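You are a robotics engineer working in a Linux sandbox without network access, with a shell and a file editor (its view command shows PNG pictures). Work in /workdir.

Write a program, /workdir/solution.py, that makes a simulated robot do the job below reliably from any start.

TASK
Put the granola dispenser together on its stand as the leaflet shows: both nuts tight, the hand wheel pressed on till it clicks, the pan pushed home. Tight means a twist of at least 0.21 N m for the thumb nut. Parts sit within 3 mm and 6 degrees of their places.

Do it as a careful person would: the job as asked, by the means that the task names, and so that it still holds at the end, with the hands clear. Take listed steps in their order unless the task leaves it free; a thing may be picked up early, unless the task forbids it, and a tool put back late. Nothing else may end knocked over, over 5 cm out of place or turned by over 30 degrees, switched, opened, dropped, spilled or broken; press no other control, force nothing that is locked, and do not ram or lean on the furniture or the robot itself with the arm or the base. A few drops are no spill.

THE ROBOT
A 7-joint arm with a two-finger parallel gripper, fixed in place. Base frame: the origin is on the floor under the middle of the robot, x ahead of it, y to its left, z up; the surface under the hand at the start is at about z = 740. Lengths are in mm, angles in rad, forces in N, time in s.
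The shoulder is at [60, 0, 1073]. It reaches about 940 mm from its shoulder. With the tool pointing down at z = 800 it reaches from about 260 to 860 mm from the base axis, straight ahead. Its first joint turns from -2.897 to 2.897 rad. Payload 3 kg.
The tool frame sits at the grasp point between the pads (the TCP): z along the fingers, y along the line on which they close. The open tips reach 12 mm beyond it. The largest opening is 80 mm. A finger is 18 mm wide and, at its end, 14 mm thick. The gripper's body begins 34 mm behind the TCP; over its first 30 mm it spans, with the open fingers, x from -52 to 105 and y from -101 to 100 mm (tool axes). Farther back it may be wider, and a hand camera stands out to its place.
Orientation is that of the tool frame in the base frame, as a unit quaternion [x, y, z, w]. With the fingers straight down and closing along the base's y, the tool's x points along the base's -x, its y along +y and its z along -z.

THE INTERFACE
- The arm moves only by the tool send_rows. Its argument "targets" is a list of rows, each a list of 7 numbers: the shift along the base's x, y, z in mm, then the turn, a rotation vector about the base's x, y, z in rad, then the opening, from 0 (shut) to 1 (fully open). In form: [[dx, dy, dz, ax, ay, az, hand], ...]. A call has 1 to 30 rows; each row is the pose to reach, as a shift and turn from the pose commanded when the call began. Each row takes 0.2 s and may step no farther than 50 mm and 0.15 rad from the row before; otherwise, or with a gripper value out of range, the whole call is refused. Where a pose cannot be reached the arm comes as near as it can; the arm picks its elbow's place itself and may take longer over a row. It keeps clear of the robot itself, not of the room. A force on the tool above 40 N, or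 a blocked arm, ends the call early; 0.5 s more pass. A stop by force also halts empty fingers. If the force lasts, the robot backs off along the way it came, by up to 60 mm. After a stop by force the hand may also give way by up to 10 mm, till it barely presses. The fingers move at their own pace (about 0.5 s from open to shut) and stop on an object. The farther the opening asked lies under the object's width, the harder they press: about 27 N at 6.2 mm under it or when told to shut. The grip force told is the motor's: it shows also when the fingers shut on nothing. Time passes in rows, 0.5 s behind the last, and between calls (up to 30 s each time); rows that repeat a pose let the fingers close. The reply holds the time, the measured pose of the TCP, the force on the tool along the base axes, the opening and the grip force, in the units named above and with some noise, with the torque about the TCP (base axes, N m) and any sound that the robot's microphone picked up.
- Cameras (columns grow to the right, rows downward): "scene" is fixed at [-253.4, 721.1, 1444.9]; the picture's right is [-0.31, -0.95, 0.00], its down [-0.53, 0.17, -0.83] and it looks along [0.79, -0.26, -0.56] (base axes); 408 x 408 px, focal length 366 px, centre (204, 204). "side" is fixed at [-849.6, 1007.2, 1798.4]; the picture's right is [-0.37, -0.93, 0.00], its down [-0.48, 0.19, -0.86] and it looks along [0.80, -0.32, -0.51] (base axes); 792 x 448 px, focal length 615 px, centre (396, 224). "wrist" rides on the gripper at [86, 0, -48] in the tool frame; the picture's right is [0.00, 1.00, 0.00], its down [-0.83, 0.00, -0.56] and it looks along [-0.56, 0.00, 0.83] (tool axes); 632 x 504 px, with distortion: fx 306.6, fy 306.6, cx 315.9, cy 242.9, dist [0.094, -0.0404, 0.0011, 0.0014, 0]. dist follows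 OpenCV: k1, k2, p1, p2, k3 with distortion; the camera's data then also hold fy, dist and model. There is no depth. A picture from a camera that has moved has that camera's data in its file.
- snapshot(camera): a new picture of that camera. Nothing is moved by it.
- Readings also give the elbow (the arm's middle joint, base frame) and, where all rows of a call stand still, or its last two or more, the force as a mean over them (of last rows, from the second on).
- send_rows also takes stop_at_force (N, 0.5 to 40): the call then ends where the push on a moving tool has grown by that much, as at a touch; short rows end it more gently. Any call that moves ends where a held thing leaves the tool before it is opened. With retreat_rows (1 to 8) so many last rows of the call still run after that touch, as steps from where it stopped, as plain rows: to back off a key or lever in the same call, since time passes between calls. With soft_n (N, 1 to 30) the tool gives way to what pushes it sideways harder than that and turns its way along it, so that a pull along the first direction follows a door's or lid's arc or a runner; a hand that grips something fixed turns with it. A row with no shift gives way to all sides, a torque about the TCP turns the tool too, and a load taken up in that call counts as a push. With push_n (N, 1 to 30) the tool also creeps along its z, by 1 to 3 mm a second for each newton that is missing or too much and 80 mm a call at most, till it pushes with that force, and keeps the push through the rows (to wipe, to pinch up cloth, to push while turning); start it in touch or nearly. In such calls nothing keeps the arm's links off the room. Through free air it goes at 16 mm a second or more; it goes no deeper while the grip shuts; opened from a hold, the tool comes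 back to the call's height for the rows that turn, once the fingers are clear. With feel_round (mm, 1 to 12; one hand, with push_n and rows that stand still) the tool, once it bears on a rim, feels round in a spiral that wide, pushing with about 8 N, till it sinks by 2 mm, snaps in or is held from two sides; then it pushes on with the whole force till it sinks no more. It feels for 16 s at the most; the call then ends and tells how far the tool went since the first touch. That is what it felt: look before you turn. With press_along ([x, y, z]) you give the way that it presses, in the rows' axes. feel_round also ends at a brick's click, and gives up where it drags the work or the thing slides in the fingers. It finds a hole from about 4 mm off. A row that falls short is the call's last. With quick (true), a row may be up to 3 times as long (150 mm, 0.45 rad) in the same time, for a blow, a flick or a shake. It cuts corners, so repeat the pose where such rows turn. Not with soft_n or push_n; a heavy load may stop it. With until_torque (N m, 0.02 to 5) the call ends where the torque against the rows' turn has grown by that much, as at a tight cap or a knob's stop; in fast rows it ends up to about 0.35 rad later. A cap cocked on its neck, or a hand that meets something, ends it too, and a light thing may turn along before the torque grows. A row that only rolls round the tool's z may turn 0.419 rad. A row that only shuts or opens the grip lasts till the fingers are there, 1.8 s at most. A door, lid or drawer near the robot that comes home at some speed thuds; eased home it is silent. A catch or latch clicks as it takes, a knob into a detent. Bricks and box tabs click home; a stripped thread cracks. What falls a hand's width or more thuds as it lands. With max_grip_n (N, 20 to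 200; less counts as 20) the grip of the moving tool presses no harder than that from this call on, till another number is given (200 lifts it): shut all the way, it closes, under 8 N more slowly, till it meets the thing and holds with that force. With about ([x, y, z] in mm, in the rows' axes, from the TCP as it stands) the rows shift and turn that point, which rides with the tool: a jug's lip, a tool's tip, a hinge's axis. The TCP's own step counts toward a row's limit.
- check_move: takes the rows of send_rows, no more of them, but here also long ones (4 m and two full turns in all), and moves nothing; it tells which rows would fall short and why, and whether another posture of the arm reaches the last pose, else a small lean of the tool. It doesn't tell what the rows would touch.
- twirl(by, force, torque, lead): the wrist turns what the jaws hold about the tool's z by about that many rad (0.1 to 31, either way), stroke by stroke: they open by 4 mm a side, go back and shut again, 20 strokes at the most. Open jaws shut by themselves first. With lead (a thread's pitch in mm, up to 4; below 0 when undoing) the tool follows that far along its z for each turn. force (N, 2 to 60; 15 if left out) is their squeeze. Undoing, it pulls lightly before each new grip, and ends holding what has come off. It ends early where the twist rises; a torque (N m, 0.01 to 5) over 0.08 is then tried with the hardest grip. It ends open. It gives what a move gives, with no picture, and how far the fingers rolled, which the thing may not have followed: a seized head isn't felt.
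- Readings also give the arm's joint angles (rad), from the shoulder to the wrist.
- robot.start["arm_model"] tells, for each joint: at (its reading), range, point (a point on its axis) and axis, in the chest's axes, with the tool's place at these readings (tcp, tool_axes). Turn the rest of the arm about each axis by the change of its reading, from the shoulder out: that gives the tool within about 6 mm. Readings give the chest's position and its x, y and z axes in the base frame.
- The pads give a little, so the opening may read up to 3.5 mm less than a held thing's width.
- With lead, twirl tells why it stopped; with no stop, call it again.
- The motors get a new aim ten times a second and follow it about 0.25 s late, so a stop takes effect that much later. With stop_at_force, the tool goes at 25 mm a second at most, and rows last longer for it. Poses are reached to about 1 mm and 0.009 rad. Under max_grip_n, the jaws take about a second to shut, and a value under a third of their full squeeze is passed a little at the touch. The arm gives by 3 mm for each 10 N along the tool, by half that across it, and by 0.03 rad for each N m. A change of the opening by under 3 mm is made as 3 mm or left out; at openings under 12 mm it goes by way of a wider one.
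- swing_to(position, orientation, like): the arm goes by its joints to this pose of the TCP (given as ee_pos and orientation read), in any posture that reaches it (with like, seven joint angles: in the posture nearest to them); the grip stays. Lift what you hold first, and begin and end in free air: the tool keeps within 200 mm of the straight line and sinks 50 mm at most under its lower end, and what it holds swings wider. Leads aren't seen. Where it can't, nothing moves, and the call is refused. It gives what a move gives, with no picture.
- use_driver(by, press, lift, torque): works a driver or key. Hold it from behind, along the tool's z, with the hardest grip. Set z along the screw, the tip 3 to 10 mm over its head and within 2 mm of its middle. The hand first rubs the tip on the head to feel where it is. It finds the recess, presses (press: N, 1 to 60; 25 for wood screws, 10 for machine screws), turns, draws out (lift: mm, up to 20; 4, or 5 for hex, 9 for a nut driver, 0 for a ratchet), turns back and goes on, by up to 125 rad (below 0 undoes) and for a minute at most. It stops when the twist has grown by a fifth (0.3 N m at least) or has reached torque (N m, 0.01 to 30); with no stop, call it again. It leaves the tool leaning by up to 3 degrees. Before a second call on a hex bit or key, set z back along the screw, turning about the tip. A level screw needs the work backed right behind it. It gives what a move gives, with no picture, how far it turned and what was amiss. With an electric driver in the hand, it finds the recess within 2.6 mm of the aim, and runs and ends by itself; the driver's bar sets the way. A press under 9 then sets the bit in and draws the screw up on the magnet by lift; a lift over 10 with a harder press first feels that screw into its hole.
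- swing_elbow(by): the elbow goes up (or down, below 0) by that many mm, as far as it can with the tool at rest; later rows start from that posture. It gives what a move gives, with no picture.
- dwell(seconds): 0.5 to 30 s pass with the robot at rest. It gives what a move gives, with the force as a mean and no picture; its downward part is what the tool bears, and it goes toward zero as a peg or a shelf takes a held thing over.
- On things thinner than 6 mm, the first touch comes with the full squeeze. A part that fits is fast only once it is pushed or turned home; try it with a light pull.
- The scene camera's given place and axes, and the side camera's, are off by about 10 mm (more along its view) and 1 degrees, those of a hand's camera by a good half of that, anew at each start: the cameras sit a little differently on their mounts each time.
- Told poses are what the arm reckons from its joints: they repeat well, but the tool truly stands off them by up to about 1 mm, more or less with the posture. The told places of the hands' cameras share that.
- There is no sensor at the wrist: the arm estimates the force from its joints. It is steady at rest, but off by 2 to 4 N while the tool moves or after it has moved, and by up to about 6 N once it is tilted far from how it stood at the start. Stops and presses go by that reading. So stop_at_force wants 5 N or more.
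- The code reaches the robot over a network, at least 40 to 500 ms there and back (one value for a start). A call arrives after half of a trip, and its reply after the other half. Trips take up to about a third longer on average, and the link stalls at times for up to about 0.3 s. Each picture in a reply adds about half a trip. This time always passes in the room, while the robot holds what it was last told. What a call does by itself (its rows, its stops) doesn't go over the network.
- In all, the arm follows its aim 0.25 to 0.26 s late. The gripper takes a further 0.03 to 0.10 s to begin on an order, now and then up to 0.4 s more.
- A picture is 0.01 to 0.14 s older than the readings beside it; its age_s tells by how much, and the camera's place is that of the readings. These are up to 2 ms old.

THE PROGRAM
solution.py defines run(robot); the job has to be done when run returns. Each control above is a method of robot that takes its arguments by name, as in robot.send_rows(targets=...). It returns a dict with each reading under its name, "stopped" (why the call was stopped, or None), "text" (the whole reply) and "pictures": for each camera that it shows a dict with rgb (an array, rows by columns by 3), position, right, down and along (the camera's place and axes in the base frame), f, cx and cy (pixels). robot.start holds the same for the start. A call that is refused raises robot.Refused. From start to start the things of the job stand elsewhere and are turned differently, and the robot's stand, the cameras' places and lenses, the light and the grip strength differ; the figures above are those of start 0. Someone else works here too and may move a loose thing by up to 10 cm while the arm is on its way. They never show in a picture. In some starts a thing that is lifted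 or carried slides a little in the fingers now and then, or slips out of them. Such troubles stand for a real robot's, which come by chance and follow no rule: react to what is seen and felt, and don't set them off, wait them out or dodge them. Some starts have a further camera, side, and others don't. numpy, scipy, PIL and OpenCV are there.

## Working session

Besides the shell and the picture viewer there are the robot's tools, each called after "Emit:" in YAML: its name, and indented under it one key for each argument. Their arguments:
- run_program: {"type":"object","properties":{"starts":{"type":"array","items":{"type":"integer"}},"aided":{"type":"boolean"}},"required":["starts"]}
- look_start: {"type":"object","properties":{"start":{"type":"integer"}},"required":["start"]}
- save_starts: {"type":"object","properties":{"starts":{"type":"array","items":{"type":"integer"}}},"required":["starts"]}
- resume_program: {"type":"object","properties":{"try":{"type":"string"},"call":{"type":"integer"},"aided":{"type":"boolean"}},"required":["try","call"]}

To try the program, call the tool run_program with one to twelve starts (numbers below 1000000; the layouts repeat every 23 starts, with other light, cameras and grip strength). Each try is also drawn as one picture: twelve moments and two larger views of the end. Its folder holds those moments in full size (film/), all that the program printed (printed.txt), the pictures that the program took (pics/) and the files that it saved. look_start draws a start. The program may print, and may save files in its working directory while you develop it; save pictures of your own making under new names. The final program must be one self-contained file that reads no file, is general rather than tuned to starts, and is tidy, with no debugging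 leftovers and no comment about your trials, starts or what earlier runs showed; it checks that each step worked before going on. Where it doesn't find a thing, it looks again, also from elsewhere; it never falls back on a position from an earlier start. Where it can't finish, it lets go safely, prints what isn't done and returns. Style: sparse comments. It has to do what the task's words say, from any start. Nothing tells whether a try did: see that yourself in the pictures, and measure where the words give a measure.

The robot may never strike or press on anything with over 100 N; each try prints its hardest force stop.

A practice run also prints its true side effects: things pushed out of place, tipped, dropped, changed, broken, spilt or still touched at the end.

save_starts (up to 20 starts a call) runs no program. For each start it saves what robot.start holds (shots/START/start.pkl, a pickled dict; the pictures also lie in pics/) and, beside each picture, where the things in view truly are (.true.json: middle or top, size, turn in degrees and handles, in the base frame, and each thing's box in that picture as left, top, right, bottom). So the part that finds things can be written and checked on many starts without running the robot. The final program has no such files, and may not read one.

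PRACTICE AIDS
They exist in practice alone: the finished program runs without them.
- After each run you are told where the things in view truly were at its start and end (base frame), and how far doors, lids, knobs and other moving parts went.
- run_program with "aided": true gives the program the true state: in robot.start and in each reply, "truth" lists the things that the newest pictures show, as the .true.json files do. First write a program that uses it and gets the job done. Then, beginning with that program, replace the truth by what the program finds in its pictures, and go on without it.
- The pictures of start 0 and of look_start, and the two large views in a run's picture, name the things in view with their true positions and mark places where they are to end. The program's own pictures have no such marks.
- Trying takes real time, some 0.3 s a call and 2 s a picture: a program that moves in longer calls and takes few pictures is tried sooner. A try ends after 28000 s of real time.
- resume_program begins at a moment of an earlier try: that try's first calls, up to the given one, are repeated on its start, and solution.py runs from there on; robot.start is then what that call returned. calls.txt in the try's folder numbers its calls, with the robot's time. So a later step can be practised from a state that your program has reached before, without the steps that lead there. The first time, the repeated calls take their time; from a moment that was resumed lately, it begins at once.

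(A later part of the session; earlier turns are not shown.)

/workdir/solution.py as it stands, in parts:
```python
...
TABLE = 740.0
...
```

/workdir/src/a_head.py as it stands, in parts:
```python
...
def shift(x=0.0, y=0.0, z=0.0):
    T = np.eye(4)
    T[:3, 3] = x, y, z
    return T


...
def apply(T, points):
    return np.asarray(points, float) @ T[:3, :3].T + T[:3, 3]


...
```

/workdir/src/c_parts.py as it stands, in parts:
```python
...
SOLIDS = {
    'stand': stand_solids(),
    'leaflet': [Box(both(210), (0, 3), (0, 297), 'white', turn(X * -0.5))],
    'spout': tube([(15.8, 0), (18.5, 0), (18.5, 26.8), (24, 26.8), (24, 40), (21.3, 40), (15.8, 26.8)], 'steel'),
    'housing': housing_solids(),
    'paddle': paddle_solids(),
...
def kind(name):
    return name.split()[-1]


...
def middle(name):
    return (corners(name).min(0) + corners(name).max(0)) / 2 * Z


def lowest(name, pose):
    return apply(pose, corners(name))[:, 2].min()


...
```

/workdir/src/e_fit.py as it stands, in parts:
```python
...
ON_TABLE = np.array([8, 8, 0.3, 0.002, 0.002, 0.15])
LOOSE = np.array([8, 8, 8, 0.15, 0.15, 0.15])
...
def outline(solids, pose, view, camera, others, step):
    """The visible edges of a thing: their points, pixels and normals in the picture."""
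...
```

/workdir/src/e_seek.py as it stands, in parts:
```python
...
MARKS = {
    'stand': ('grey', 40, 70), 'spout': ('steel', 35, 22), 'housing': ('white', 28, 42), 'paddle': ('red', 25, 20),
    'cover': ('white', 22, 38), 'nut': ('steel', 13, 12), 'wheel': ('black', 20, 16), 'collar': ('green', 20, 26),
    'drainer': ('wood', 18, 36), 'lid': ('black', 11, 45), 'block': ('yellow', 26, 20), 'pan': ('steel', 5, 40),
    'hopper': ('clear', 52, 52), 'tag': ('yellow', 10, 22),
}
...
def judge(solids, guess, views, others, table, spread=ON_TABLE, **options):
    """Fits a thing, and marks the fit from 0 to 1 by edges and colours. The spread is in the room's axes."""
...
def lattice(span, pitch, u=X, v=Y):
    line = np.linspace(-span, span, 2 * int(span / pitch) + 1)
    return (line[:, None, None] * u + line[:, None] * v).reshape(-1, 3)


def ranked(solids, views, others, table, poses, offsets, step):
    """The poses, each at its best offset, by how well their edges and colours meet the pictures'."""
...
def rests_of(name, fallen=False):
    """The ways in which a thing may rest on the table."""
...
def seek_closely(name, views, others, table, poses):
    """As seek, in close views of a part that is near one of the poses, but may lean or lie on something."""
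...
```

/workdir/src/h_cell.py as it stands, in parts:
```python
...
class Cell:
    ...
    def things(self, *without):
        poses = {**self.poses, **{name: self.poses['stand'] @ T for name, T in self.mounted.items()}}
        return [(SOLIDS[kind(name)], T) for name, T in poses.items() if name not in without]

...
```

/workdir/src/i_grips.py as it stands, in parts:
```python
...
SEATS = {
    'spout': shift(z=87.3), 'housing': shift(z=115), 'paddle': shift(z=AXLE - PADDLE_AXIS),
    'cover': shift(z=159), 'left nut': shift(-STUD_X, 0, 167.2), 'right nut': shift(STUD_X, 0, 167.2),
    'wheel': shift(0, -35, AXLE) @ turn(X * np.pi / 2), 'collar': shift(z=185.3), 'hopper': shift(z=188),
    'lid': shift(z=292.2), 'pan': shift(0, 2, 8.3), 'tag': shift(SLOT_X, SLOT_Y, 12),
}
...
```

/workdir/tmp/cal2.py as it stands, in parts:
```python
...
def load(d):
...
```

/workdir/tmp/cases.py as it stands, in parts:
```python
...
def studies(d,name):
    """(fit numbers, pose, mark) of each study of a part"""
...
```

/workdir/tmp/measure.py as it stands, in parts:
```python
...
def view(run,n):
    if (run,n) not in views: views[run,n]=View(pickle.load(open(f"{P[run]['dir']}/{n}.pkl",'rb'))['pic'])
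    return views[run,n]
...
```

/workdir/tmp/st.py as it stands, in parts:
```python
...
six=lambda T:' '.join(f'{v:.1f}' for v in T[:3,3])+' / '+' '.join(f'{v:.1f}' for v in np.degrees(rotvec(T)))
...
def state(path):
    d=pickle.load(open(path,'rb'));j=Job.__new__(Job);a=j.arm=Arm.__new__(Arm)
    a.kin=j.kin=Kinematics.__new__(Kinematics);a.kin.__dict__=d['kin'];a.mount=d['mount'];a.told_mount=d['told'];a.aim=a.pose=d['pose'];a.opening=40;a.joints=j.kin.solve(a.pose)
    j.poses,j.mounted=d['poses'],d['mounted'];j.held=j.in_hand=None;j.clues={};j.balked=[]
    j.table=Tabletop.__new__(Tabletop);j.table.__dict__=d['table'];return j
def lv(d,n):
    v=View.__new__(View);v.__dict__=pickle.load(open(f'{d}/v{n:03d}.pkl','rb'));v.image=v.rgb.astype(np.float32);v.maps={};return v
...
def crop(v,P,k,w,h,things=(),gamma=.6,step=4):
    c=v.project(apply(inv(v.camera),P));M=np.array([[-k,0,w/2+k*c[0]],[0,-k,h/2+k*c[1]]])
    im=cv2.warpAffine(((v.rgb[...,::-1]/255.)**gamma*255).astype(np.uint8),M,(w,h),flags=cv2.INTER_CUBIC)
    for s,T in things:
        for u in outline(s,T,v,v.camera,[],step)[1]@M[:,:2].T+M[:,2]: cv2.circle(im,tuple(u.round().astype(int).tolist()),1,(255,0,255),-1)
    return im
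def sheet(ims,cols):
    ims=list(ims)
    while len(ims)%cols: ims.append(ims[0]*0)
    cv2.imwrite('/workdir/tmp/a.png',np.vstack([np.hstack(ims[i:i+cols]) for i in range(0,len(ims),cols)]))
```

```bash
cd /workdir && cat src/l_job.py tmp/dev.py tmp/run1.py tmp/run2.py tmp/run3.py tmp/mk.sh tmp/rs.sh tmp/mid.sh tmp/brief.sh tmp/st.py tmp/cases.py tmp/p21.py tmp/drops.py
```

```text
# ---------------------------------------------------------------- the steps of the leaflet

PITCH, SWEEP, NUT_GAP, TIGHT = 1.25, 0.85, 36, 0.4
ON_STUD = np.array([0.3, 0.3, 3, 0.002, 0.002, 0.002])


def sits(name, pose):
    """Whether a pose in the stand's frame is the part's place. Turns about its own axle don't count."""
    seat = SEATS[name]
    axes = [2] if kind(name) in ROUND else [1] if name == 'paddle' else [1, 2]
    return (np.linalg.norm(apply(pose, middle(name)) - apply(seat, middle(name))) < 2.5
            and all(abs(pose[:3, k] @ seat[:3, k]) > np.cos(np.radians(5)) for k in axes))


class Job(Handler):
    def put(self, name):
        if name not in self.mounted:
            self.pick(name)
            seat = self.turned_seat(FIRST[name])
            self.insert(seat, 2.0)
            self.mounted[name] = seat
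            self.let_go()

    def shove(self, touch, way, travel, force):
        """Pushes with the shut fingers from the pose at which they touch; gives how far they got."""
        arm = self.arm

        def along(distance):
            return self.poses['stand'] @ shift(*way * distance) @ touch

        self.travel(back(along(-12), 30))
        arm.set_opening(0)
        self.line(along(-12), 8)
        for limit, step in ((10, 2.5), (force, 1)):
            arm.line(along(travel + 10), step, stop_at_force=limit)
        self.line(shift(*self.poses['stand'][:3, :3] @ way * -2) @ arm.pose, 2)
        reached = (inv(self.poses['stand']) @ arm.pose - touch)[:3, 3] @ way + 2
        self.line(along(reached - 12), 5)
        self.line(back(arm.aim, 40))
        arm.set_opening(60)
        return reached

    def press_on(self, name):
        self.arm.clicked = False
        if name not in self.mounted:
            self.pick(name)
            seat = self.turned_seat(SEATS[name])
            self.arm.clicked = False
            self.insert(seat, 3.0)
            if not self.arm.clicked:
                self.press(seat, PUSH[name])
            self.mounted[name] = seat
            self.let_go()
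        if not self.arm.clicked:
            self.shove(tool((0, -75, AXLE + 3), np.pi / 2, 0.75), Y, 0, 34)

    def slide_in(self, name):
        self.put(name)
        self.shove(tool((0, -118.8, 25), np.pi / 2, 0.44), Y, SLIDE, 22)
        self.mounted[name] = SEATS[name]

    def tighten(self, idle):
        """One slow stroke; True if the nut stopped it, and then took the twist over the idle reading."""
        arm = self.arm
        arm.set_opening(0)
        if arm.send([arm.aim @ turn(Z * a) for a in np.linspace(0, 1.35, 28)[1:]], until_torque=0.28):
            return False
        for _ in range(7):
            arm.send([arm.aim @ turn(Z * 0.045)])
            if arm.twist - idle > TIGHT:
                return True
        return False

    def screw_on(self, name):
        arm, grip = self.arm, GRIPS['nut'][0]
        seat = min((SEATS[name] @ turn(Z * a) for a in (0, np.pi)), key=lambda T: max(
            self.pose_cost(self.poses['stand'] @ T @ turn(Z * a) @ grip.pose, NUT_GAP, self.things(name))
            for a in (-SWEEP, 0, SWEEP)))
        if name in self.mounted:
            height = (inv(seat) @ self.mounted[name])[2, 3]
            arm.set_opening(grip.opening)
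            self.travel(self.poses['stand'] @ seat @ shift(z=height + 35) @ grip.pose)
            self.line(back(arm.aim, -35), 5)
        else:
            self.pick(name)
            height = self.insert(seat @ turn(Z * SWEEP), 11)
        self.held, self.grip, self.in_hand = None, grip, inv(grip.pose)

        def open_and_turn_to(angle):
            now = yaw_of(inv(self.poses['stand'] @ seat) @ arm.pose @ self.in_hand)
            arm.roll(NUT_GAP, self.tool_at(seat @ turn(Z * now), height), now - angle)

        tight, idle = False, []
        for stroke in range(45):
            self.mounted[name] = seat @ shift(z=height)
            open_and_turn_to(SWEEP)
            if stroke % 5 == 0:
                pose, share = self.measure(name, ON_STUD)
                if share > 0.55:
                    height = max(0, (inv(seat) @ pose)[2, 3])
            if height > 0.9:
                arm.roll(0, arm.aim, 2 * SWEEP, until_torque=0.5)
                idle.append(arm.twist)
            elif tight := self.tighten(np.median(idle or [0])):
                break
            height = max(0, height - PITCH * SWEEP / np.pi)
        open_and_turn_to(0)
        self.let_go()
        if not tight:
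            raise Failed('it does not get tight')

    def check(self, name):
        """Whether the part is seen in its place. If it isn't, notes where it is instead."""
        pose, share = self.measure(name)
        if share < 0.55 or not sits(name, pose):
            stand, seat = self.poses['stand'], self.mounted[name]
            leans = [0 * X] + [turn(Z * a)[:3, 0] * 0.2 for a in np.arange(8) * np.pi / 4]
            guesses = [stand @ seat @ shift(z=height) @ turn(lean)
                       for height in np.arange(-4, ENTRY[kind(name)] + 4, 12) for lean in leans]
            pose, mark = self.study(name, apply(stand @ seat, middle(name)), guesses)
            pose = inv(stand) @ pose
            if mark < 0.3 or not sits(name, pose):
                off = inv(seat) @ pose
                if mark > 0.3 and kind(name) in ('nut', 'wheel', 'pan') and off[2, 2] > 0.98 and abs(off[0, 3]) < 4:
                    self.mounted[name] = seat @ shift(z=off[2, 3])
                else:
                    del self.mounted[name]
                    self.poses[name] = stand @ pose
                    if mark < 0.45:
                        self.forget(name)
                return False
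        return True

    def recover(self, error):
        """Gets the hand empty and free after a step that failed."""
        name = self.held
        if name and isinstance(error, Slipped):
            self.held, pose = None, self.arm.pose @ self.in_hand
            self.clues[name].append(pose)
            if gap(pose, self.poses['stand'] @ FIRST[name])[0] < ENTRY[kind(name)] + 40:
                self.mounted[name] = FIRST[name]
                self.let_go()
                self.check(name)
        elif name:
            self.put_aside()
        elif clearance(placed(self.arm.pose, self.on_tool()), self.things()) < 25:
            self.arm.set_opening(max(self.arm.opening + 9, 36))
            self.arm.line(back(self.arm.pose, 40), 8, stop_at_force=10)

    def mount(self, name):
        step = {'nut': self.screw_on, 'wheel': self.press_on, 'pan': self.slide_in}.get(kind(name), self.put)
        trouble, self.balked = None, []
        for _ in range(12):
            try:
                if trouble:
                    self.recover(trouble)
                step(name)
                if self.check(name):
                    return
                trouble = None
            except Failed as error:
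                if isinstance(error, Lost) and isinstance(trouble, Lost):
                    break
                trouble = error
        raise trouble or Failed('it does not sit right')

    def withdraw(self):
        """Sets down what is still held, and takes the hand up and away from the work."""
        arm = self.arm
        if self.held:
            with suppress(Failed):
                self.put_aside()
        if self.held:
            arm.line(raised(arm.aim, TABLE - arm.aim[2, 3]), 4, stop_at_force=6)
            self.let_go()
        azimuth = self.kin.azimuth(arm.aim[:3, 3])
        try:
            self.travel(tool(self.kin.around(azimuth, 380, TABLE + 400), azimuth))
        except Failed:
            arm.line(back(arm.pose, 60), 8, stop_at_force=10)


# ======== development hooks
import pickle as _pk, traceback as _tb
_log=open('log.txt','w',buffering=1)
def L(*a): print(*a,file=_log)
_rec0=Job.recover
def _rec(s,e): L('NOTE recover',repr(e),s.held);_rec0(s,e)
Job.recover=_rec
_J=[None];_n=[0,0]
def _six(T): return ' '.join(f'{v:.1f}' for v in T[:3,3])+' / '+' '.join(f'{v:.1f}' for v in np.degrees(rotvec(T)))
class _Rob:
    def __init__(s,r): s._r=r;s.start=r.start;s.Refused=r.Refused
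    def __getattr__(s,k):
        f=getattr(s._r,k)
        def g(**kw):
            _n[0]+=1
            r=f(**kw)
            if k=='snapshot': _n[1]+=1;_J[0].truth=r.get('truth');return r
            t=[l for l in r['text'].split('\n') if not l.startswith(('time','ee_pos','orientation','contact_force','wrist_torque','opening','finger_force','joint','elbow','chest','mean force','stops so far'))]
            o={a:b for a,b in kw.items() if a not in('targets','position','orientation','like','press_along')}
            L(f"  #{_n[0]} {k[:5]}{len(kw.get('targets',[])) or ''} {o or ''} t{r['time']:.0f} p{r['ee_pos']} F{np.round(r['contact_force'],1).tolist()} T{r['wrist_torque']} o{r['opening']} g{r['finger_force']}",' '.join(t).replace('the force on the tool changed by as much as was asked','FORCE').replace("; the commanded pose now lies on the row's line, as far along as the tool got",'').replace('; the commanded pose is now the measured one','')[:330])
            return r
        return g
_fit0=fit;_quiet=[0];_shots=[]
def _note(solids,guess,P,q,v,others):
    n=next((n for n,s in {**SOLIDS,**{a+'+':b for a,b in SOUGHT.items()}}.items() if s is solids),'asm')
    L(f'    fit{len(_shots)} {n} q{q:.2f} d {_six(inv(guess)@P)}')
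    _,uv,_=outline(solids,P,v,v.camera,others,2)
    if not hasattr(v,'num'):
        v.num=len(_shots);_pk.dump({a:b for a,b in v.__dict__.items() if a not in('image','fingers','edge_maps','maps')},open(f'v{v.num:03d}.pkl','wb'))
    _shots.append((n,v.num,guess,P,q,uv));_pk.dump(_shots,open('fits.pkl','wb'))
def fit(solids,guess,views,spread,others=(),*a,**k):
    P,q=_fit0(solids,guess,views,spread,others,*a,**k)
    if not _quiet[0]: _note(solids,guess,P,q,views[-1],others)
    return P,q
_cal0=Cell.calibrate
def _cal(s,v):
    _quiet[0]+=1;q=_cal0(s,v);_quiet[0]-=1
    L('calibrate',np.round(q,2),_six(s.poses['stand']),'mount',_six(inv(s.arm.told_mount)@s.arm.mount));return q
Cell.calibrate=_cal
_seek0=seek
def seek(*a,**k):
    _quiet[0]+=1
    P,m=_seek0(*a,**k);_quiet[0]-=1
    L(f'    seek {a[0]} {m:.2f}',None if P is None else _six(P));return P,m
_sc0=seek_closely
def seek_closely(name,views,others,table,poses):
    _quiet[0]+=1;P,m=_sc0(name,views,others,table,poses);_quiet[0]-=1
    for v in views: _note(SOLIDS[name],poses[0],P,m,v,others)
    return P,m
_sih=seek_in_hand
def seek_in_hand(solids,view,others,table,H):
    _quiet[0]+=1;G,q=_sih(solids,view,others,table,H);_quiet[0]-=1
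    _note(solids,view.tool@H,view.tool@G,q,view,others);return G,q
def _wrap(cls,name,show=None):
    f=getattr(cls,name)
    def g(self,*a,**k):
        L(name,*[x for x in a if isinstance(x,(str,int,float))])
        try: r=f(self,*a,**k)
        except Exception as e: L(name,'RAISED',repr(e));raise
        if show: L(name,'->',show(self,r,a))
        return r
    setattr(cls,name,g)
_tl=lambda g:g and f't{np.degrees(np.arcsin(-g.pose[2,0])):.0f}/a{np.degrees(gap(g.pose,g.entry)[1]):.0f} w{g.width}'
_wrap(Handler,"pick");_wrap(Job,"shove",lambda s,r,a:r);_wrap(Job,"tighten",lambda s,r,a:r);_wrap(Job,"screw_on");_wrap(Handler,"insert");_wrap(Cell,"travel") if 0 else 0;_wrap(Cell,'relocate');_wrap(Handler,'set_down');_wrap(Job,'check',lambda s,r,a:r);_wrap(Job,'recover');_wrap(Cell,'study',lambda s,r,a:(round(r[1],2),'tip',round(float(np.degrees(np.arccos(r[0][2,2])))),_six(r[0])))
_wrap(Planner,'choose_righting',lambda s,r,a:(round(r[0],1),_tl(r[1]),r[3] is not None and _six(r[3])));_wrap(Handler,'grasp',lambda s,r,a:(r,_tl(a[2])))
_wrap(Handler,'choose_draw',lambda s,r,a:(round(r[0],1),_tl(r[1])))
_wrap(Handler,'lower',lambda s,r,a:(r,_six(inv(s.poses['stand']@a[0])@s.arm.pose@s.in_hand)))
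_wrap(Handler,'sight',lambda s,r,a:'in hand '+_six(s.grip.pose@s.in_hand)+' stand '+_six(s.poses['stand']))
_wrap(Handler,'measure',lambda s,r,a:(round(r[1],2),_six(inv(s.mounted[a[0]])@r[0])))
_wrap(Handler,'feel',lambda s,r,a:(r,_six(inv(s.poses['stand']@a[0])@s.arm.pose@s.in_hand)))
_wrap(Handler,'press',lambda s,r,a:r)
def _save(j,tag):
    L('STATE',tag,'call',_n[0])
    _pk.dump(dict(pose=j.arm.pose,poses=j.poses,mounted=j.mounted,table=j.table.__dict__,mount=j.arm.mount,told=j.arm.told_mount,grip=j.arm.grip,kin=j.kin.__dict__),open(f'state_{tag}.pkl','wb'))
def _load(cls,robot,path):
    d=_pk.load(open(path,'rb'))
    j=cls.__new__(cls);a=j.arm=Arm.__new__(Arm);a.robot=robot;a.clicked=False
    a.kin=j.kin=Kinematics.__new__(Kinematics);a.kin.__dict__=d['kin'];a.grip=d['grip'];a.mount=d['mount'];a.told_mount=d['told']
    j.poses,j.mounted=d['poses'],d['mounted'];j.held=j.in_hand=None;j.clues={};j.balked=[]
    j.table=Tabletop.__new__(Tabletop);j.table.__dict__=d['table']
    _J[0]=j;a.note(robot.dwell(seconds=0.5));L('RESUME off by',gap(a.pose,d['pose']));assert gap(a.pose,d['pose'])[0]<8
    return j

def run(robot):
    j=_J[0]=Job(_Rob(robot))
    try:
        j.survey();_save(j,'survey')
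        for n in SEATS: j.mount(n);_save(j,n.replace(' ',''))
        print('done')
    except Exception as e: L(_tb.format_exc());print('failed',list(j.mounted)[-1:],repr(e))
    j.withdraw()

def run(robot):
    j=_load(Job,_Rob(robot),STATE)
    try:
        for n in SEATS:
            if n not in j.mounted: j.mount(n);_save(j,n.replace(' ',''))
        print('done')
    except Exception as e: L(_tb.format_exc());print('failed',list(j.mounted)[-1:],repr(e))
    j.withdraw()

_cd=[None];_rng=[None];_todo={}
_send0=Arm.send
def _send(a,poses,**o):
    if _cd[0] is not None and not o:
        if _cd[0]<len(poses):
            k=_cd[0];_cd[0]=None;j=_J[0]
            k0=max(0,k-25)
            if k0: _send0(a,poses[:k0])
            part=(poses+[poses[-1]]*2)[k0:k+2];w=min(1,(a.opening+22)/80)
            rows=[[*map(float,T[:3,3]-a.aim[:3,3]),*map(float,rotvec(T@inv(a.aim))),a.grip if i<k-k0 else w] for i,T in enumerate(part)]
            r=a.robot.send_rows(targets=rows);r['stopped']=None;a.note(r);a.set_opening(0)
            L('TESTDROP',j.held,_six(poses[k]));raise Slipped('test drop')
        _cd[0]-=len(poses)
    return _send0(a,poses,**o)
Arm.send=_send
_pick0=Handler.pick
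def _pick(s,name):
    _pick0(s,name)
    if _todo.pop(name,False): _cd[0]=int(_rng[0].integers(0,26))
Handler.pick=_pick
_sight0=Handler.sight
def _sight(s): _cd[0]=None;return _sight0(s)
Handler.sight=_sight
_rec1=Job.recover
def _rec2(s,e): _cd[0]=None;return _rec1(s,e)
Job.recover=_rec2
def run(robot):
    j=_J[0]=Job(_Rob(robot));_rng[0]=np.random.default_rng(int(robot.start['pictures']['wrist']['rgb'].sum()))
    _todo.update({n:True for n in SEATS});skip=set()
    j.survey();_save(j,'survey')
    for n in SEATS:
        if n in skip: continue
        try: j.mount(n);_save(j,n.replace(' ',''))
        except Exception as e:
            L(_tb.format_exc());print('failed',n,repr(e));L('FAILEDPART',n)
            skip|={'paddle':{'wheel'},'collar':{'hopper','lid'},'hopper':{'lid'},'cover':{'left nut','right nut','collar','hopper','lid'},
                   'housing':set(SEATS)-{'pan','tag'}}.get(n,set())
            j.mounted.pop(n,None)
            j.withdraw()
    j.withdraw()
cd /workdir; cat src/[a-z]_*.py tmp/dev.py ${1:-tmp/run1.py} > solution.py; python3 -m py_compile solution.py && echo built
# rs.sh rundir tag [runfile]
cd /workdir; (cat ${3:-tmp/run2.py}; echo "STATE='/workdir/runs/$1/state_$2.pkl'") > tmp/_r.py; bash tmp/mk.sh tmp/_r.py; grep "STATE $2 " runs/$1/log.txt
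grep -vE "^  #|^    fit|^  File|^    [a-z~^]|^     |^Trace|^sight$|^study [a-z ]*$|^grasp [a-z ]*$|^choose_[a-z]* [a-z ]*$|^(lower|feel|press|measure|check)( [a-z0-9. ]*)?$" $1/log.txt | sed 's/np.float64//g; s/ stand .*//' | sed -E 's/([0-9]\.[0-9][0-9])[0-9]+/\1/g' | cut -c1-130
#!/bin/bash
# brief.sh rundir...
for d in "$@"; do echo "== $d"; grep -E "RAISED|left the tool|heard|^measure ->|^STATE|^lower ->|^feel ->|^press ->|grasp -> \(False|^choose_draw ->|^calibrate|^relocate|sight ->|^NOTE" $d/log.txt | sed 's/np.float64//g; s/ stand .*//; s/^  \(#[0-9]*\) send.* \(t[0-9]*\) p\(\[[^]]*\]\).*\] o/\1 \2 \3 o/' | awk '/^sight/{split($0,a," "); if (a[5]^2+a[6]^2+a[7]^2<6 && a[9]^2+a[10]^2+a[11]^2<9) next} {print}' | sed -E 's/([0-9]\.[0-9][0-9])[0-9]+/\1/g' | cut -c1-150; done
exec(open('/workdir/tmp/off.py').read())
import types
six=lambda T:' '.join(f'{v:.1f}' for v in T[:3,3])+' / '+' '.join(f'{v:.1f}' for v in np.degrees(rotvec(T)))
tl=lambda g:g and f't{np.degrees(np.arcsin(-g.pose[2,0])):.0f}/a{np.degrees(gap(g.pose,g.entry)[1]):.0f}'
def state(path):
    d=pickle.load(open(path,'rb'));j=Job.__new__(Job);a=j.arm=Arm.__new__(Arm)
    a.kin=j.kin=Kinematics.__new__(Kinematics);a.kin.__dict__=d['kin'];a.mount=d['mount'];a.told_mount=d['told'];a.aim=a.pose=d['pose'];a.opening=40;a.joints=j.kin.solve(a.pose)
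    j.poses,j.mounted=d['poses'],d['mounted'];j.held=j.in_hand=None;j.clues={};j.balked=[]
    j.table=Tabletop.__new__(Tabletop);j.table.__dict__=d['table'];return j
def lv(d,n):
    v=View.__new__(View);v.__dict__=pickle.load(open(f'{d}/v{n:03d}.pkl','rb'));v.image=v.rgb.astype(np.float32);v.maps={};return v
def pic(f):
    p=json.load(open(f));p['rgb']=cv2.imread(f[:-4]+'png')[...,::-1].copy();return p
def views_of(d,j,first=1,last=8,opening=80):
    out=[]
    for f in sorted(glob.glob(d+'/pics/*wrist.json'))[first:last]:
        p=pic(f);T=camera_pose(p)@inv(j.arm.told_mount);out.append(View(p,T,T@j.arm.mount,opening))
    return out
def crop(v,P,k,w,h,things=(),gamma=.6,step=4):
    c=v.project(apply(inv(v.camera),P));M=np.array([[-k,0,w/2+k*c[0]],[0,-k,h/2+k*c[1]]])
    im=cv2.warpAffine(((v.rgb[...,::-1]/255.)**gamma*255).astype(np.uint8),M,(w,h),flags=cv2.INTER_CUBIC)
    for s,T in things:
        for u in outline(s,T,v,v.camera,[],step)[1]@M[:,:2].T+M[:,2]: cv2.circle(im,tuple(u.round().astype(int).tolist()),1,(255,0,255),-1)
    return im
def sheet(ims,cols):
    ims=list(ims)
    while len(ims)%cols: ims.append(ims[0]*0)
    cv2.imwrite('/workdir/tmp/a.png',np.vstack([np.hstack(ims[i:i+cols]) for i in range(0,len(ims),cols)]))
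exec(open('/workdir/tmp/st.py').read())
def studies(d,name):
    """(fit numbers, pose, mark) of each study of a part"""
    F=pickle.load(open(d+'/fits.pkl','rb'));out=[];cur=None
    import re
    for l in open(d+'/log.txt'):
        if l.startswith('study ') and '->' not in l: cur=[] if l.split()[-1]==name else None
        elif l.startswith('    fit') and cur is not None: cur.append(F[int(re.match(r'\s*fit(\d+)',l)[1])])
        elif l.startswith('study ->'):
            if cur: out.append(cur)
            cur=None
    return out
def show(d,name,c,k=1.6,w=350,h=280,lines=False):
    return [crop(lv(d,f[1]),apply(f[3],middle(name)),k,w,h,[(SOLIDS[name],f[3])]*lines,gamma=.8) for f in c]
exec(open('/workdir/tmp/cases.py').read())
for s,n,st in ((64,'pan','lid'),(67,'pan','collar')):
    d=f'runs/027_start{s}';j=state(d+f'/state_{st}.pkl');S=[c for c in studies(d,n) if c[0][4]>.72]
    for c in S[:2]:
        vs=[lv(d,f[1]) for f in c];ce=apply(c[0][3],middle(n));oth=j.things(n)
        for f in (lambda T:T[2,2]>.99,lambda T:T[2,2]<-.99,lambda T:True):
            P,m=seek_closely(n,vs,oth,j.table,[shift(*ce[:2],TABLE)@T for T in rests_of(n,True) if f(T)])
            print(s,round(m,2),'tip',round(np.degrees(np.arccos(P[2,2]))),sum(len(outline(SOLIDS[n],P,v,v.camera,oth,3)[0]) for v in vs),end=' | ')
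        print()
import sys,re
for d in sys.argv[1:]:
    print('==',d);cur=None
    def flush():
        if cur:
            out=[]
            for c in cur:
                if out and out[-1][0]==c: out[-1][1]+=1
                else: out.append([c,1])
            print(' '.join(c+(f'x{n}' if n>1 else '') for c,n in out)[:230])
    for l in open(d+'/log.txt'):
        l=l.replace('np.float64','').strip()
        if l.startswith('TESTDROP') or 'left the tool' in l:
            if l.startswith('TEST'): flush();p=l.split(' / ')[0].split();cur=[' '.join(p[1:-3])+'@'+','.join(str(round(float(v))) for v in p[-3:])+':']
            elif cur is not None: cur.append('SLIP')
        elif cur is None: continue
        elif l.startswith('study ->'):
            m=re.search(r"\(\(?([-\d.]+)\)?, 'tip', (\d+), '([-\d.]+) ([-\d.]+) ([-\d.]+)",l);q=float(m[1])
            cur.append(f'[{q:.2f} t{m[2]} {float(m[3]):.0f},{float(m[4]):.0f},{float(m[5]):.0f}]' if q>.55 else 'x')
        elif l.startswith('choose_righting ->'): cur.append('R' if 'inf' not in l else 'Rinf')
        elif l.startswith('choose_draw ->'): cur.append('D' if 'inf' not in l else 'Dinf')
        elif l.startswith('grasp -> (False'): cur.append('miss')
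        elif l.startswith('check -> False'): cur.append('CHK')
        elif l.startswith('NOTE recover Failed'): cur.append('!'+l.split("'")[1].replace(' ','_')[:14])
        elif l.startswith('STATE'): cur.insert(0,'ok');flush();cur=None
        elif l.startswith('FAILEDPART'): cur.insert(0,'FAIL');flush();cur=None
    flush()
```

```bash
cd /workdir && cat tmp/off.py && cat > tmp/p22.py <<'E'
exec(open('/workdir/tmp/cases.py').read())
ims=[]
for s,n,st in ((64,'pan','lid'),(67,'pan','collar')):
    d=f'runs/027_start{s}';j=state(d+f'/state_{st}.pkl');S=[c for c in studies(d,n) if c[0][4]>.72]
    for c in S[:1]:
        vs=[lv(d,f[1]) for f in c];ce=apply(c[0][3],middle(n));oth=j.things(n)
        Ps=[]
        for f in (lambda T:T[2,2]>.99,lambda T:T[2,2]<-.99):
            P,m=seek_closely(n,vs,oth,j.table,[shift(*ce[:2],TABLE)@T for T in rests_of(n,True) if f(T)]);Ps.append(P);print(s,m,six(P))
        for v in vs[:1]:
            ims+=[crop(v,ce,2.4,480,400,t,gamma=.8) for t in ([],[(SOLIDS[n],Ps[0])],[(SOLIDS[n],Ps[1])])]
sheet(ims,3)
E
time python3 tmp/p22.py
```

```text
import pickle,glob,time,json,sys
for f in sorted(glob.glob('/workdir/src/[a-z]_*.py')): exec(compile(open(f).read(),f,'exec'))
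NAMES={'steel spout':'spout','wheel housing':'housing','housing cover':'cover','paddle wheel':'paddle','sealing collar':'collar','clear hopper':'hopper','hopper lid':'lid','spill pan':'pan','granola name tag':'tag','thumb nut':'nut','black hand wheel':'wheel','draining block':'drainer','card block':'block'}
def truth_poses(tr):
    out={}
    for t in tr:
        n=NAMES.get(t['name'])
        if not n: continue
        T=level(t['centre'][0],t['centre'][1],t['foot_top_z'][0],np.radians(t['yaw']))
        if n in('paddle','pan'): T=T@shift(y=10.3)
        if n in out: n+='2'
        out[n]=T
    if 'hopper' in out: out['drainer']=shift(z=-3)@out['hopper']
    if 'tag' in out: out['block']=shift(z=-4)@out['tag']
    return out
def survey(s):
    o,m=pickle.load(open(f'/workdir/runs/007_start{s}/survey.pkl','rb'))
    vs=[View(p,camera_pose(p)@inv(m),camera_pose(p),80) for p,_ in o]
    tr=json.load(open(glob.glob(f'/workdir/shots/{s}/pics/*side*.true.json')[0] if glob.glob(f'/workdir/shots/{s}/pics/*side*.true.json') else glob.glob(f'/workdir/shots/{s}/pics/*scene*.true.json')[0]))['things']
    return vs,truth_poses(tr)
STARTS=(0,2,3,5,6,7,10,13,16,17,21,22)
def moved(solids,T):
    import copy
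    out=[]
    for s in solids:
        c=copy.copy(s);c.frame=T@s.frame;out.append(c)
    return out
def overlay(v,things,sc=1):
    im=cv2.resize(v.rgb[...,::-1],None,fx=sc,fy=sc,interpolation=cv2.INTER_CUBIC).copy()
    for i,(s,T) in enumerate(things):
        _,uv,_=outline(s,T,v,v.camera,things[:i]+things[i+1:],3 if sc==1 else 2)
        for u in ((uv+.5)*sc).astype(int):
            if sc>1: cv2.circle(im,tuple(map(int,u)),1,(255,0,255),-1)
            else: im[u[1],u[0]]=(255,0,255)
    return im[::-1,::-1]
64 0.6792020815264528 340.7 550.1 739.3 / -0.0 -0.1 45.0
64 0.755533199195171 339.9 550.8 750.7 / 67.6 -165.2 1.3
67 0.8463356973995272 622.4 763.6 733.9 / -12.0 -4.9 -134.6
67 0.8407079646017699 630.8 764.7 762.1 / -162.8 65.5 -0.1
real	0m12.272s
user	0m12.012s
sys	0m0.375s
```

View /workdir/tmp/a.png

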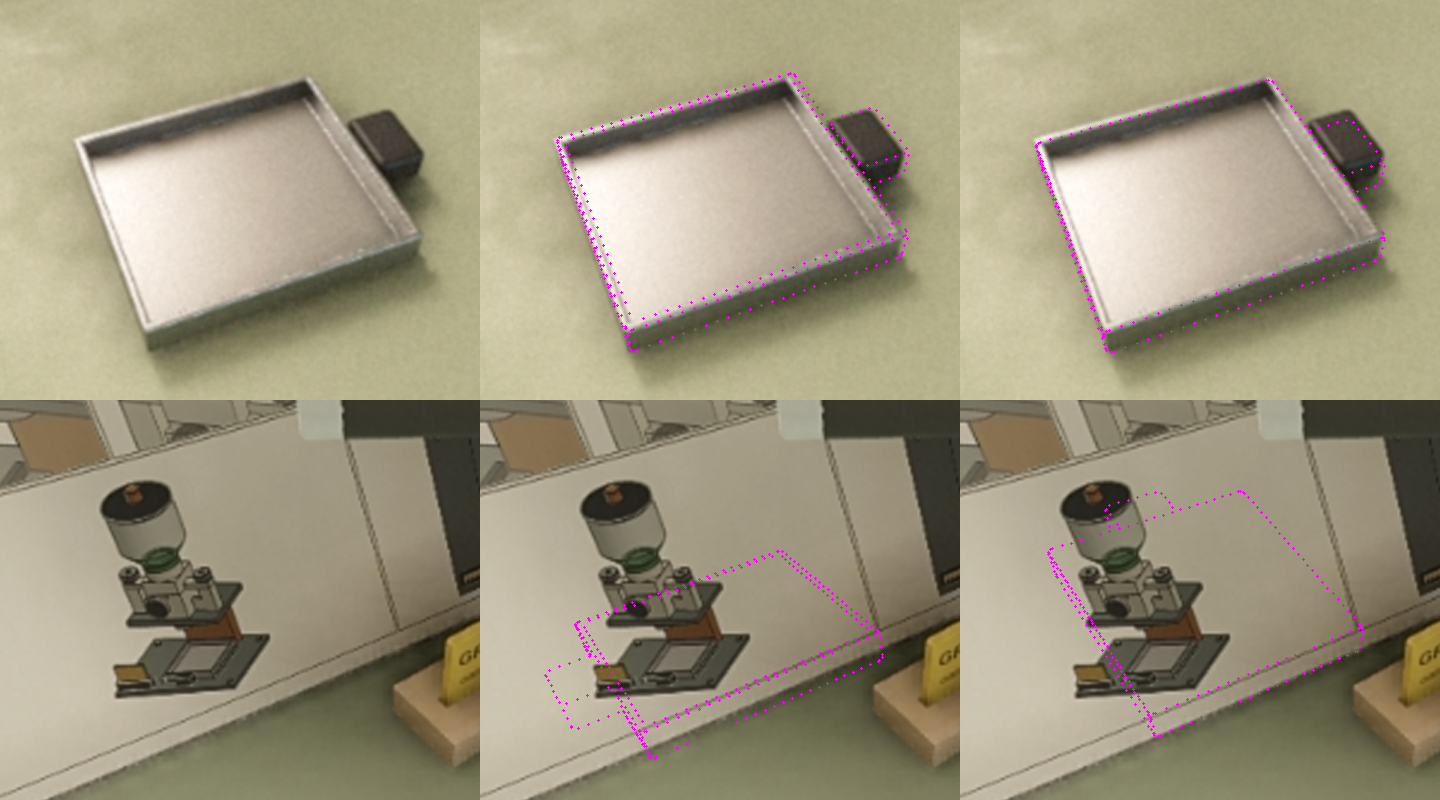

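```bash
cd /workdir && cat > tmp/p23.py <<'E'
exec(open('/workdir/tmp/cases.py').read())
def cells(n,P,vs,oth): return sum(len(np.unique(np.round(outline(SOLIDS[n],P,v,v.camera,oth,1)[1]/2),axis=0)) for v in vs)
for s in (64,65,66,67,68):
    d=f'runs/027_start{s}';n='pan'
    st=[t for t in ('lid','hopper','collar','wheel','cover','housing') if glob.glob(d+f'/state_{t}.pkl')][0]
    j=state(d+f'/state_{st}.pkl');S=[c for c in studies(d,n) if c[0][4]>.66]
    for c in S[:4]:
        vs=[lv(d,f[1]) for f in c];ce=apply(c[0][3],middle(n));oth=j.things(n)
        print(s,ce.round(),end=' ')
        for f in (lambda T:T[2,2]>.99,lambda T:T[2,2]<-.99):
            P,m=seek_closely(n,vs,oth,j.table,[shift(*ce[:2],TABLE)@T for T in rests_of(n,True) if f(T)])
            print(round(m,2),'tip',round(np.degrees(np.arccos(P[2,2]))),cells(n,P,vs,oth),cells(n,P,vs,[]),end=' | ')
        print()
E
time python3 tmp/p23.py
```

```text
64 [340. 551. 743.] 0.68 tip 0 1189 1189 | 0.76 tip 178 789 789 | 
64 [641.  -1. 746.] 0.59 tip 0 1168 1168 | 0.85 tip 179 751 751 | 
64 [1282.  238.  775.] 0.64 tip 6 163 163 | 0.66 tip 179 171 171 | 
64 [744. 613. 751.] 0.81 tip 5 181 444 | 0.76 tip 180 60 316 | 
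65 [368. 431. 747.] 0.85 tip 0 1072 1072 | 0.76 tip 180 700 700 | 
66 [411. 707. 747.] 0.84 tip 0 1130 1130 | 0.8 tip 180 747 747 | 
66 [634. 739. 736.] 0.82 tip 3 410 1032 | 0.73 tip 180 271 708 | 
66 [460. 380. 747.] 0.9 tip 0 1015 1015 | 0.9 tip 180 633 633 | 
67 [627. 765. 759.] 0.85 tip 10 354 874 | 0.84 tip 175 262 692 | 
67 [506. 333. 746.] 0.88 tip 0 1086 1086 | 0.89 tip 180 710 712 | 
67 [506. 333. 747.] 0.88 tip 0 1111 1111 | 0.91 tip 180 709 711 | 
67 [506. 333. 746.] 0.88 tip 0 1090 1090 | 0.91 tip 180 695 698 | 
68 [365. 431. 745.] 0.77 tip 1 1086 1086 | 0.75 tip 180 744 744 | 
real	1m24.872s
user	1m23.324s
sys	0m1.704s
```

```bash
cd /workdir && cat > tmp/p24.py <<'E'
exec(open('/workdir/tmp/cases.py').read())
def cells(n,P,vs,oth): return sum(len(np.unique(outline(SOLIDS[n],P,v,v.camera,oth,1)[1]//2,axis=0)) for v in vs)
def cands(name, views, others, table, poses):
    solids, size = SOLIDS[name], MARKS[name][2]
    pitch = max(2, size / 12)
    offsets = np.vstack([lattice(5 * pitch, pitch) + Z * z for z in np.arange(0, 24, pitch)])
    guesses = ranked(solids, views, others, table, poses, offsets, max(3, size / 6))
    upright = [guess for guess in guesses[6:] if guess[2, 2] > 0.999];out=[]
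    for guess in guesses[:6] + upright[:2]:
        for spread, lift, bonus in ((LOOSE, 0, 0), (ON_TABLE, TABLE - lowest(name, guess), 0.04)):
            if lift > -5:
                pose, mark = judge(solids, shift(z=lift) @ guess, views, others, table, spread,reaches=(12, 8, 5, 3, 2, 2), step=max(1.5, size / 16))
                out.append((pose,mark+bonus,sum(len(outline(solids, pose, view, view.camera, others, 3)[0]) for view in views),cells(name,pose,views,others)))
    return out
R=[]
for s in map(int,sys.argv[2:]):
    d=f'runs/027_start{s}';order=['survey']+[n.replace(' ','') for n in SEATS]
    for i,n in enumerate(SEATS):
        if n=='right nut': continue
        sts=[t for t in order[:i+1] if glob.glob(d+f'/state_{t}.pkl')]
        j=state(d+f'/state_{sts[-1]}.pkl');k=kind(n);seen=[]
        for c in studies(d,k):
            ce=apply(c[0][3],middle(k))
            if c[0][4]<.62 or len(c)<2 or any(np.linalg.norm(ce-e)<3 for e in seen) or len(seen)>5: continue
            seen.append(ce)
            vs=[lv(d,f[1]) for f in c];oth=j.things(n,'right nut' if k=='nut' else '')
            foot=shift(*ce[:2],max(TABLE,lowest(k,c[0][3])-8))
            R.append((s,k,c[0][1],c[0][3],c[0][4],cands(k,vs,oth,j.table,[foot@T for T in rests_of(k,True)])))
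pickle.dump(R,open(sys.argv[1],'wb'))
E
export OMP_NUM_THREADS=1; (python3 tmp/p24.py tmp/r1.pkl 64 65 & python3 tmp/p24.py tmp/r2.pkl 66 67 68; wait); ls -la tmp/r?.pkl
```

```text
-rw-r--r-- 1 agent agent 116296 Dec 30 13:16 tmp/r1.pkl
-rw-r--r-- 1 agent agent 139253 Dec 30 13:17 tmp/r2.pkl
```

```bash
cd /workdir && cat > tmp/p25.py <<'E'
exec(open('/workdir/tmp/cases.py').read())
R=pickle.load(open('tmp/r1.pkl','rb'))+pickle.load(open('tmp/r2.pkl','rb'))
tip=lambda P:round(np.degrees(np.arccos(np.clip(P[2,2],-1,1))))
print(len(R))
for s,k,v,P0,m0,C in R:
    a=max(C,key=lambda c:c[1]*c[2]**.25);o=[]
    for e in (.25,.5,.75):
        b=max(C,key=lambda c:c[1]*c[3]**e);o.append(b)
    if any(abs(tip(b[0])-tip(a[0]))>8 or abs(b[1]-a[1])>.06 for b in o):
        print(s,k,v,apply(a[0],middle(k)).round(),f'now t{tip(a[0])} {a[1]:.2f} {a[3]} |',' | '.join(f't{tip(b[0])} {b[1]:.2f} {b[3]}' for b in o))
E
python3 tmp/p25.py
```

```text
93
64 wheel 254 [632. 446. 753.] now t0 0.61 240 | t52 0.63 215 | t0 0.61 240 | t0 0.61 240
64 wheel 256 [757. 571. 758.] now t90 0.49 47 | t90 0.49 47 | t0 0.35 147 | t0 0.35 147
64 lid 281 [861. 216. 756.] now t0 0.71 511 | t0 0.71 511 | t1 0.71 526 | t174 0.56 723
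64 pan 292 [340. 551. 743.] now t178 0.76 781 | t178 0.76 781 | t0 0.68 1176 | t0 0.68 1176
64 pan 313 [589. 462. 737.] now t175 0.78 219 | t1 0.60 717 | t1 0.60 717 | t1 0.60 717
64 pan 324 [581. 455. 747.] now t180 0.61 390 | t180 0.61 390 | t0 0.51 756 | t0 0.51 756
66 wheel 128 [541. 410. 755.] now t1 0.57 307 | t1 0.57 307 | t1 0.57 307 | t91 0.52 344
66 wheel 140 [792. 705. 758.] now t90 0.53 133 | t52 0.56 123 | t52 0.56 123 | t86 0.54 131
66 wheel 142 [744. 664. 758.] now t90 0.63 103 | t90 0.63 103 | t94 0.56 154 | t94 0.56 154
66 wheel 144 [736. 639. 756.] now t52 0.63 99 | t52 0.63 99 | t52 0.63 99 | t6 0.39 220
66 wheel 147 [723. 643. 739.] now t166 0.68 105 | t166 0.68 105 | t52 0.60 140 | t52 0.60 140
67 pan 315 [506. 333. 746.] now t180 0.89 708 | t0 0.88 1104 | t0 0.88 1104 | t0 0.88 1104
```

```bash
cd /workdir && cat > tmp/p25.py <<'E'
exec(open('/workdir/tmp/cases.py').read())
R=pickle.load(open('tmp/r1.pkl','rb'))+pickle.load(open('tmp/r2.pkl','rb'))
tip=lambda P:round(np.degrees(np.arccos(np.clip(P[2,2],-1,1))))
for s,k,v,P0,m0,C in R:
    a=max(C,key=lambda c:c[1]*c[2]**.25)
    b=max(C,key=lambda c:c[1]*c[3]**(.9 if k=='pan' else .5));mid=lambda T:apply(T,middle(k))
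    m=max(c[1] for c in C if np.linalg.norm(mid(c[0])-mid(b[0]))<4)
    print(s,k,v,mid(b[0]).round().astype(int),f'old t{tip(a[0])} {a[1]:.2f} | t{tip(b[0])} {b[1]:.2f} {m:.2f} n{b[3]}') if m>.6 and (k in('pan','lid') or m<.75) else 0
E
python3 tmp/p25.py
```

```text
64 spout 11 [413 282 762] old t78 0.74 | t78 0.74 0.74 n592
64 spout 28 [517 854 762] old t78 0.64 | t78 0.64 0.64 n107
64 wheel 254 [632 446 753] old t0 0.61 | t0 0.61 0.61 n240
64 wheel 260 [709 619 778] old t75 0.62 | t75 0.62 0.62 n239
64 lid 281 [862 216 755] old t0 0.71 | t1 0.71 0.71 n526
64 pan 292 [341 550 747] old t178 0.76 | t0 0.68 0.76 n1176
64 pan 297 [641   0 748] old t179 0.85 | t0 0.59 0.85 n1180
64 pan 313 [586 458 742] old t175 0.78 | t1 0.60 0.60 n717
65 spout 14 [417 331 762] old t77 0.69 | t77 0.69 0.69 n477
65 hopper 134 [641 401 984] old t0 0.73 | t0 0.73 0.73 n653
65 lid 137 [873 223 756] old t0 0.86 | t0 0.86 0.86 n532
65 pan 148 [368 431 747] old t0 0.85 | t0 0.85 0.85 n1074
66 wheel 144 [736 639 756] old t52 0.63 | t52 0.63 0.63 n99
66 wheel 147 [713 629 756] old t166 0.68 | t52 0.60 0.60 n140
66 pan 187 [411 707 747] old t0 0.84 | t0 0.84 0.84 n1125
66 pan 190 [646 724 752] old t1 0.81 | t1 0.78 0.78 n421
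66 pan 192 [460 380 747] old t0 0.90 | t0 0.90 0.90 n1007
67 pan 313 [629 763 765] old t10 0.85 | t14 0.79 0.79 n409
67 pan 315 [507 334 747] old t180 0.89 | t0 0.88 0.89 n1104
67 tag 418 [531 419 774] old t90 0.71 | t90 0.71 0.72 n299
68 lid 137 [816 419 756] old t180 0.86 | t180 0.86 0.86 n811
68 pan 153 [365 431 745] old t1 0.77 | t1 0.77 0.77 n1097
```

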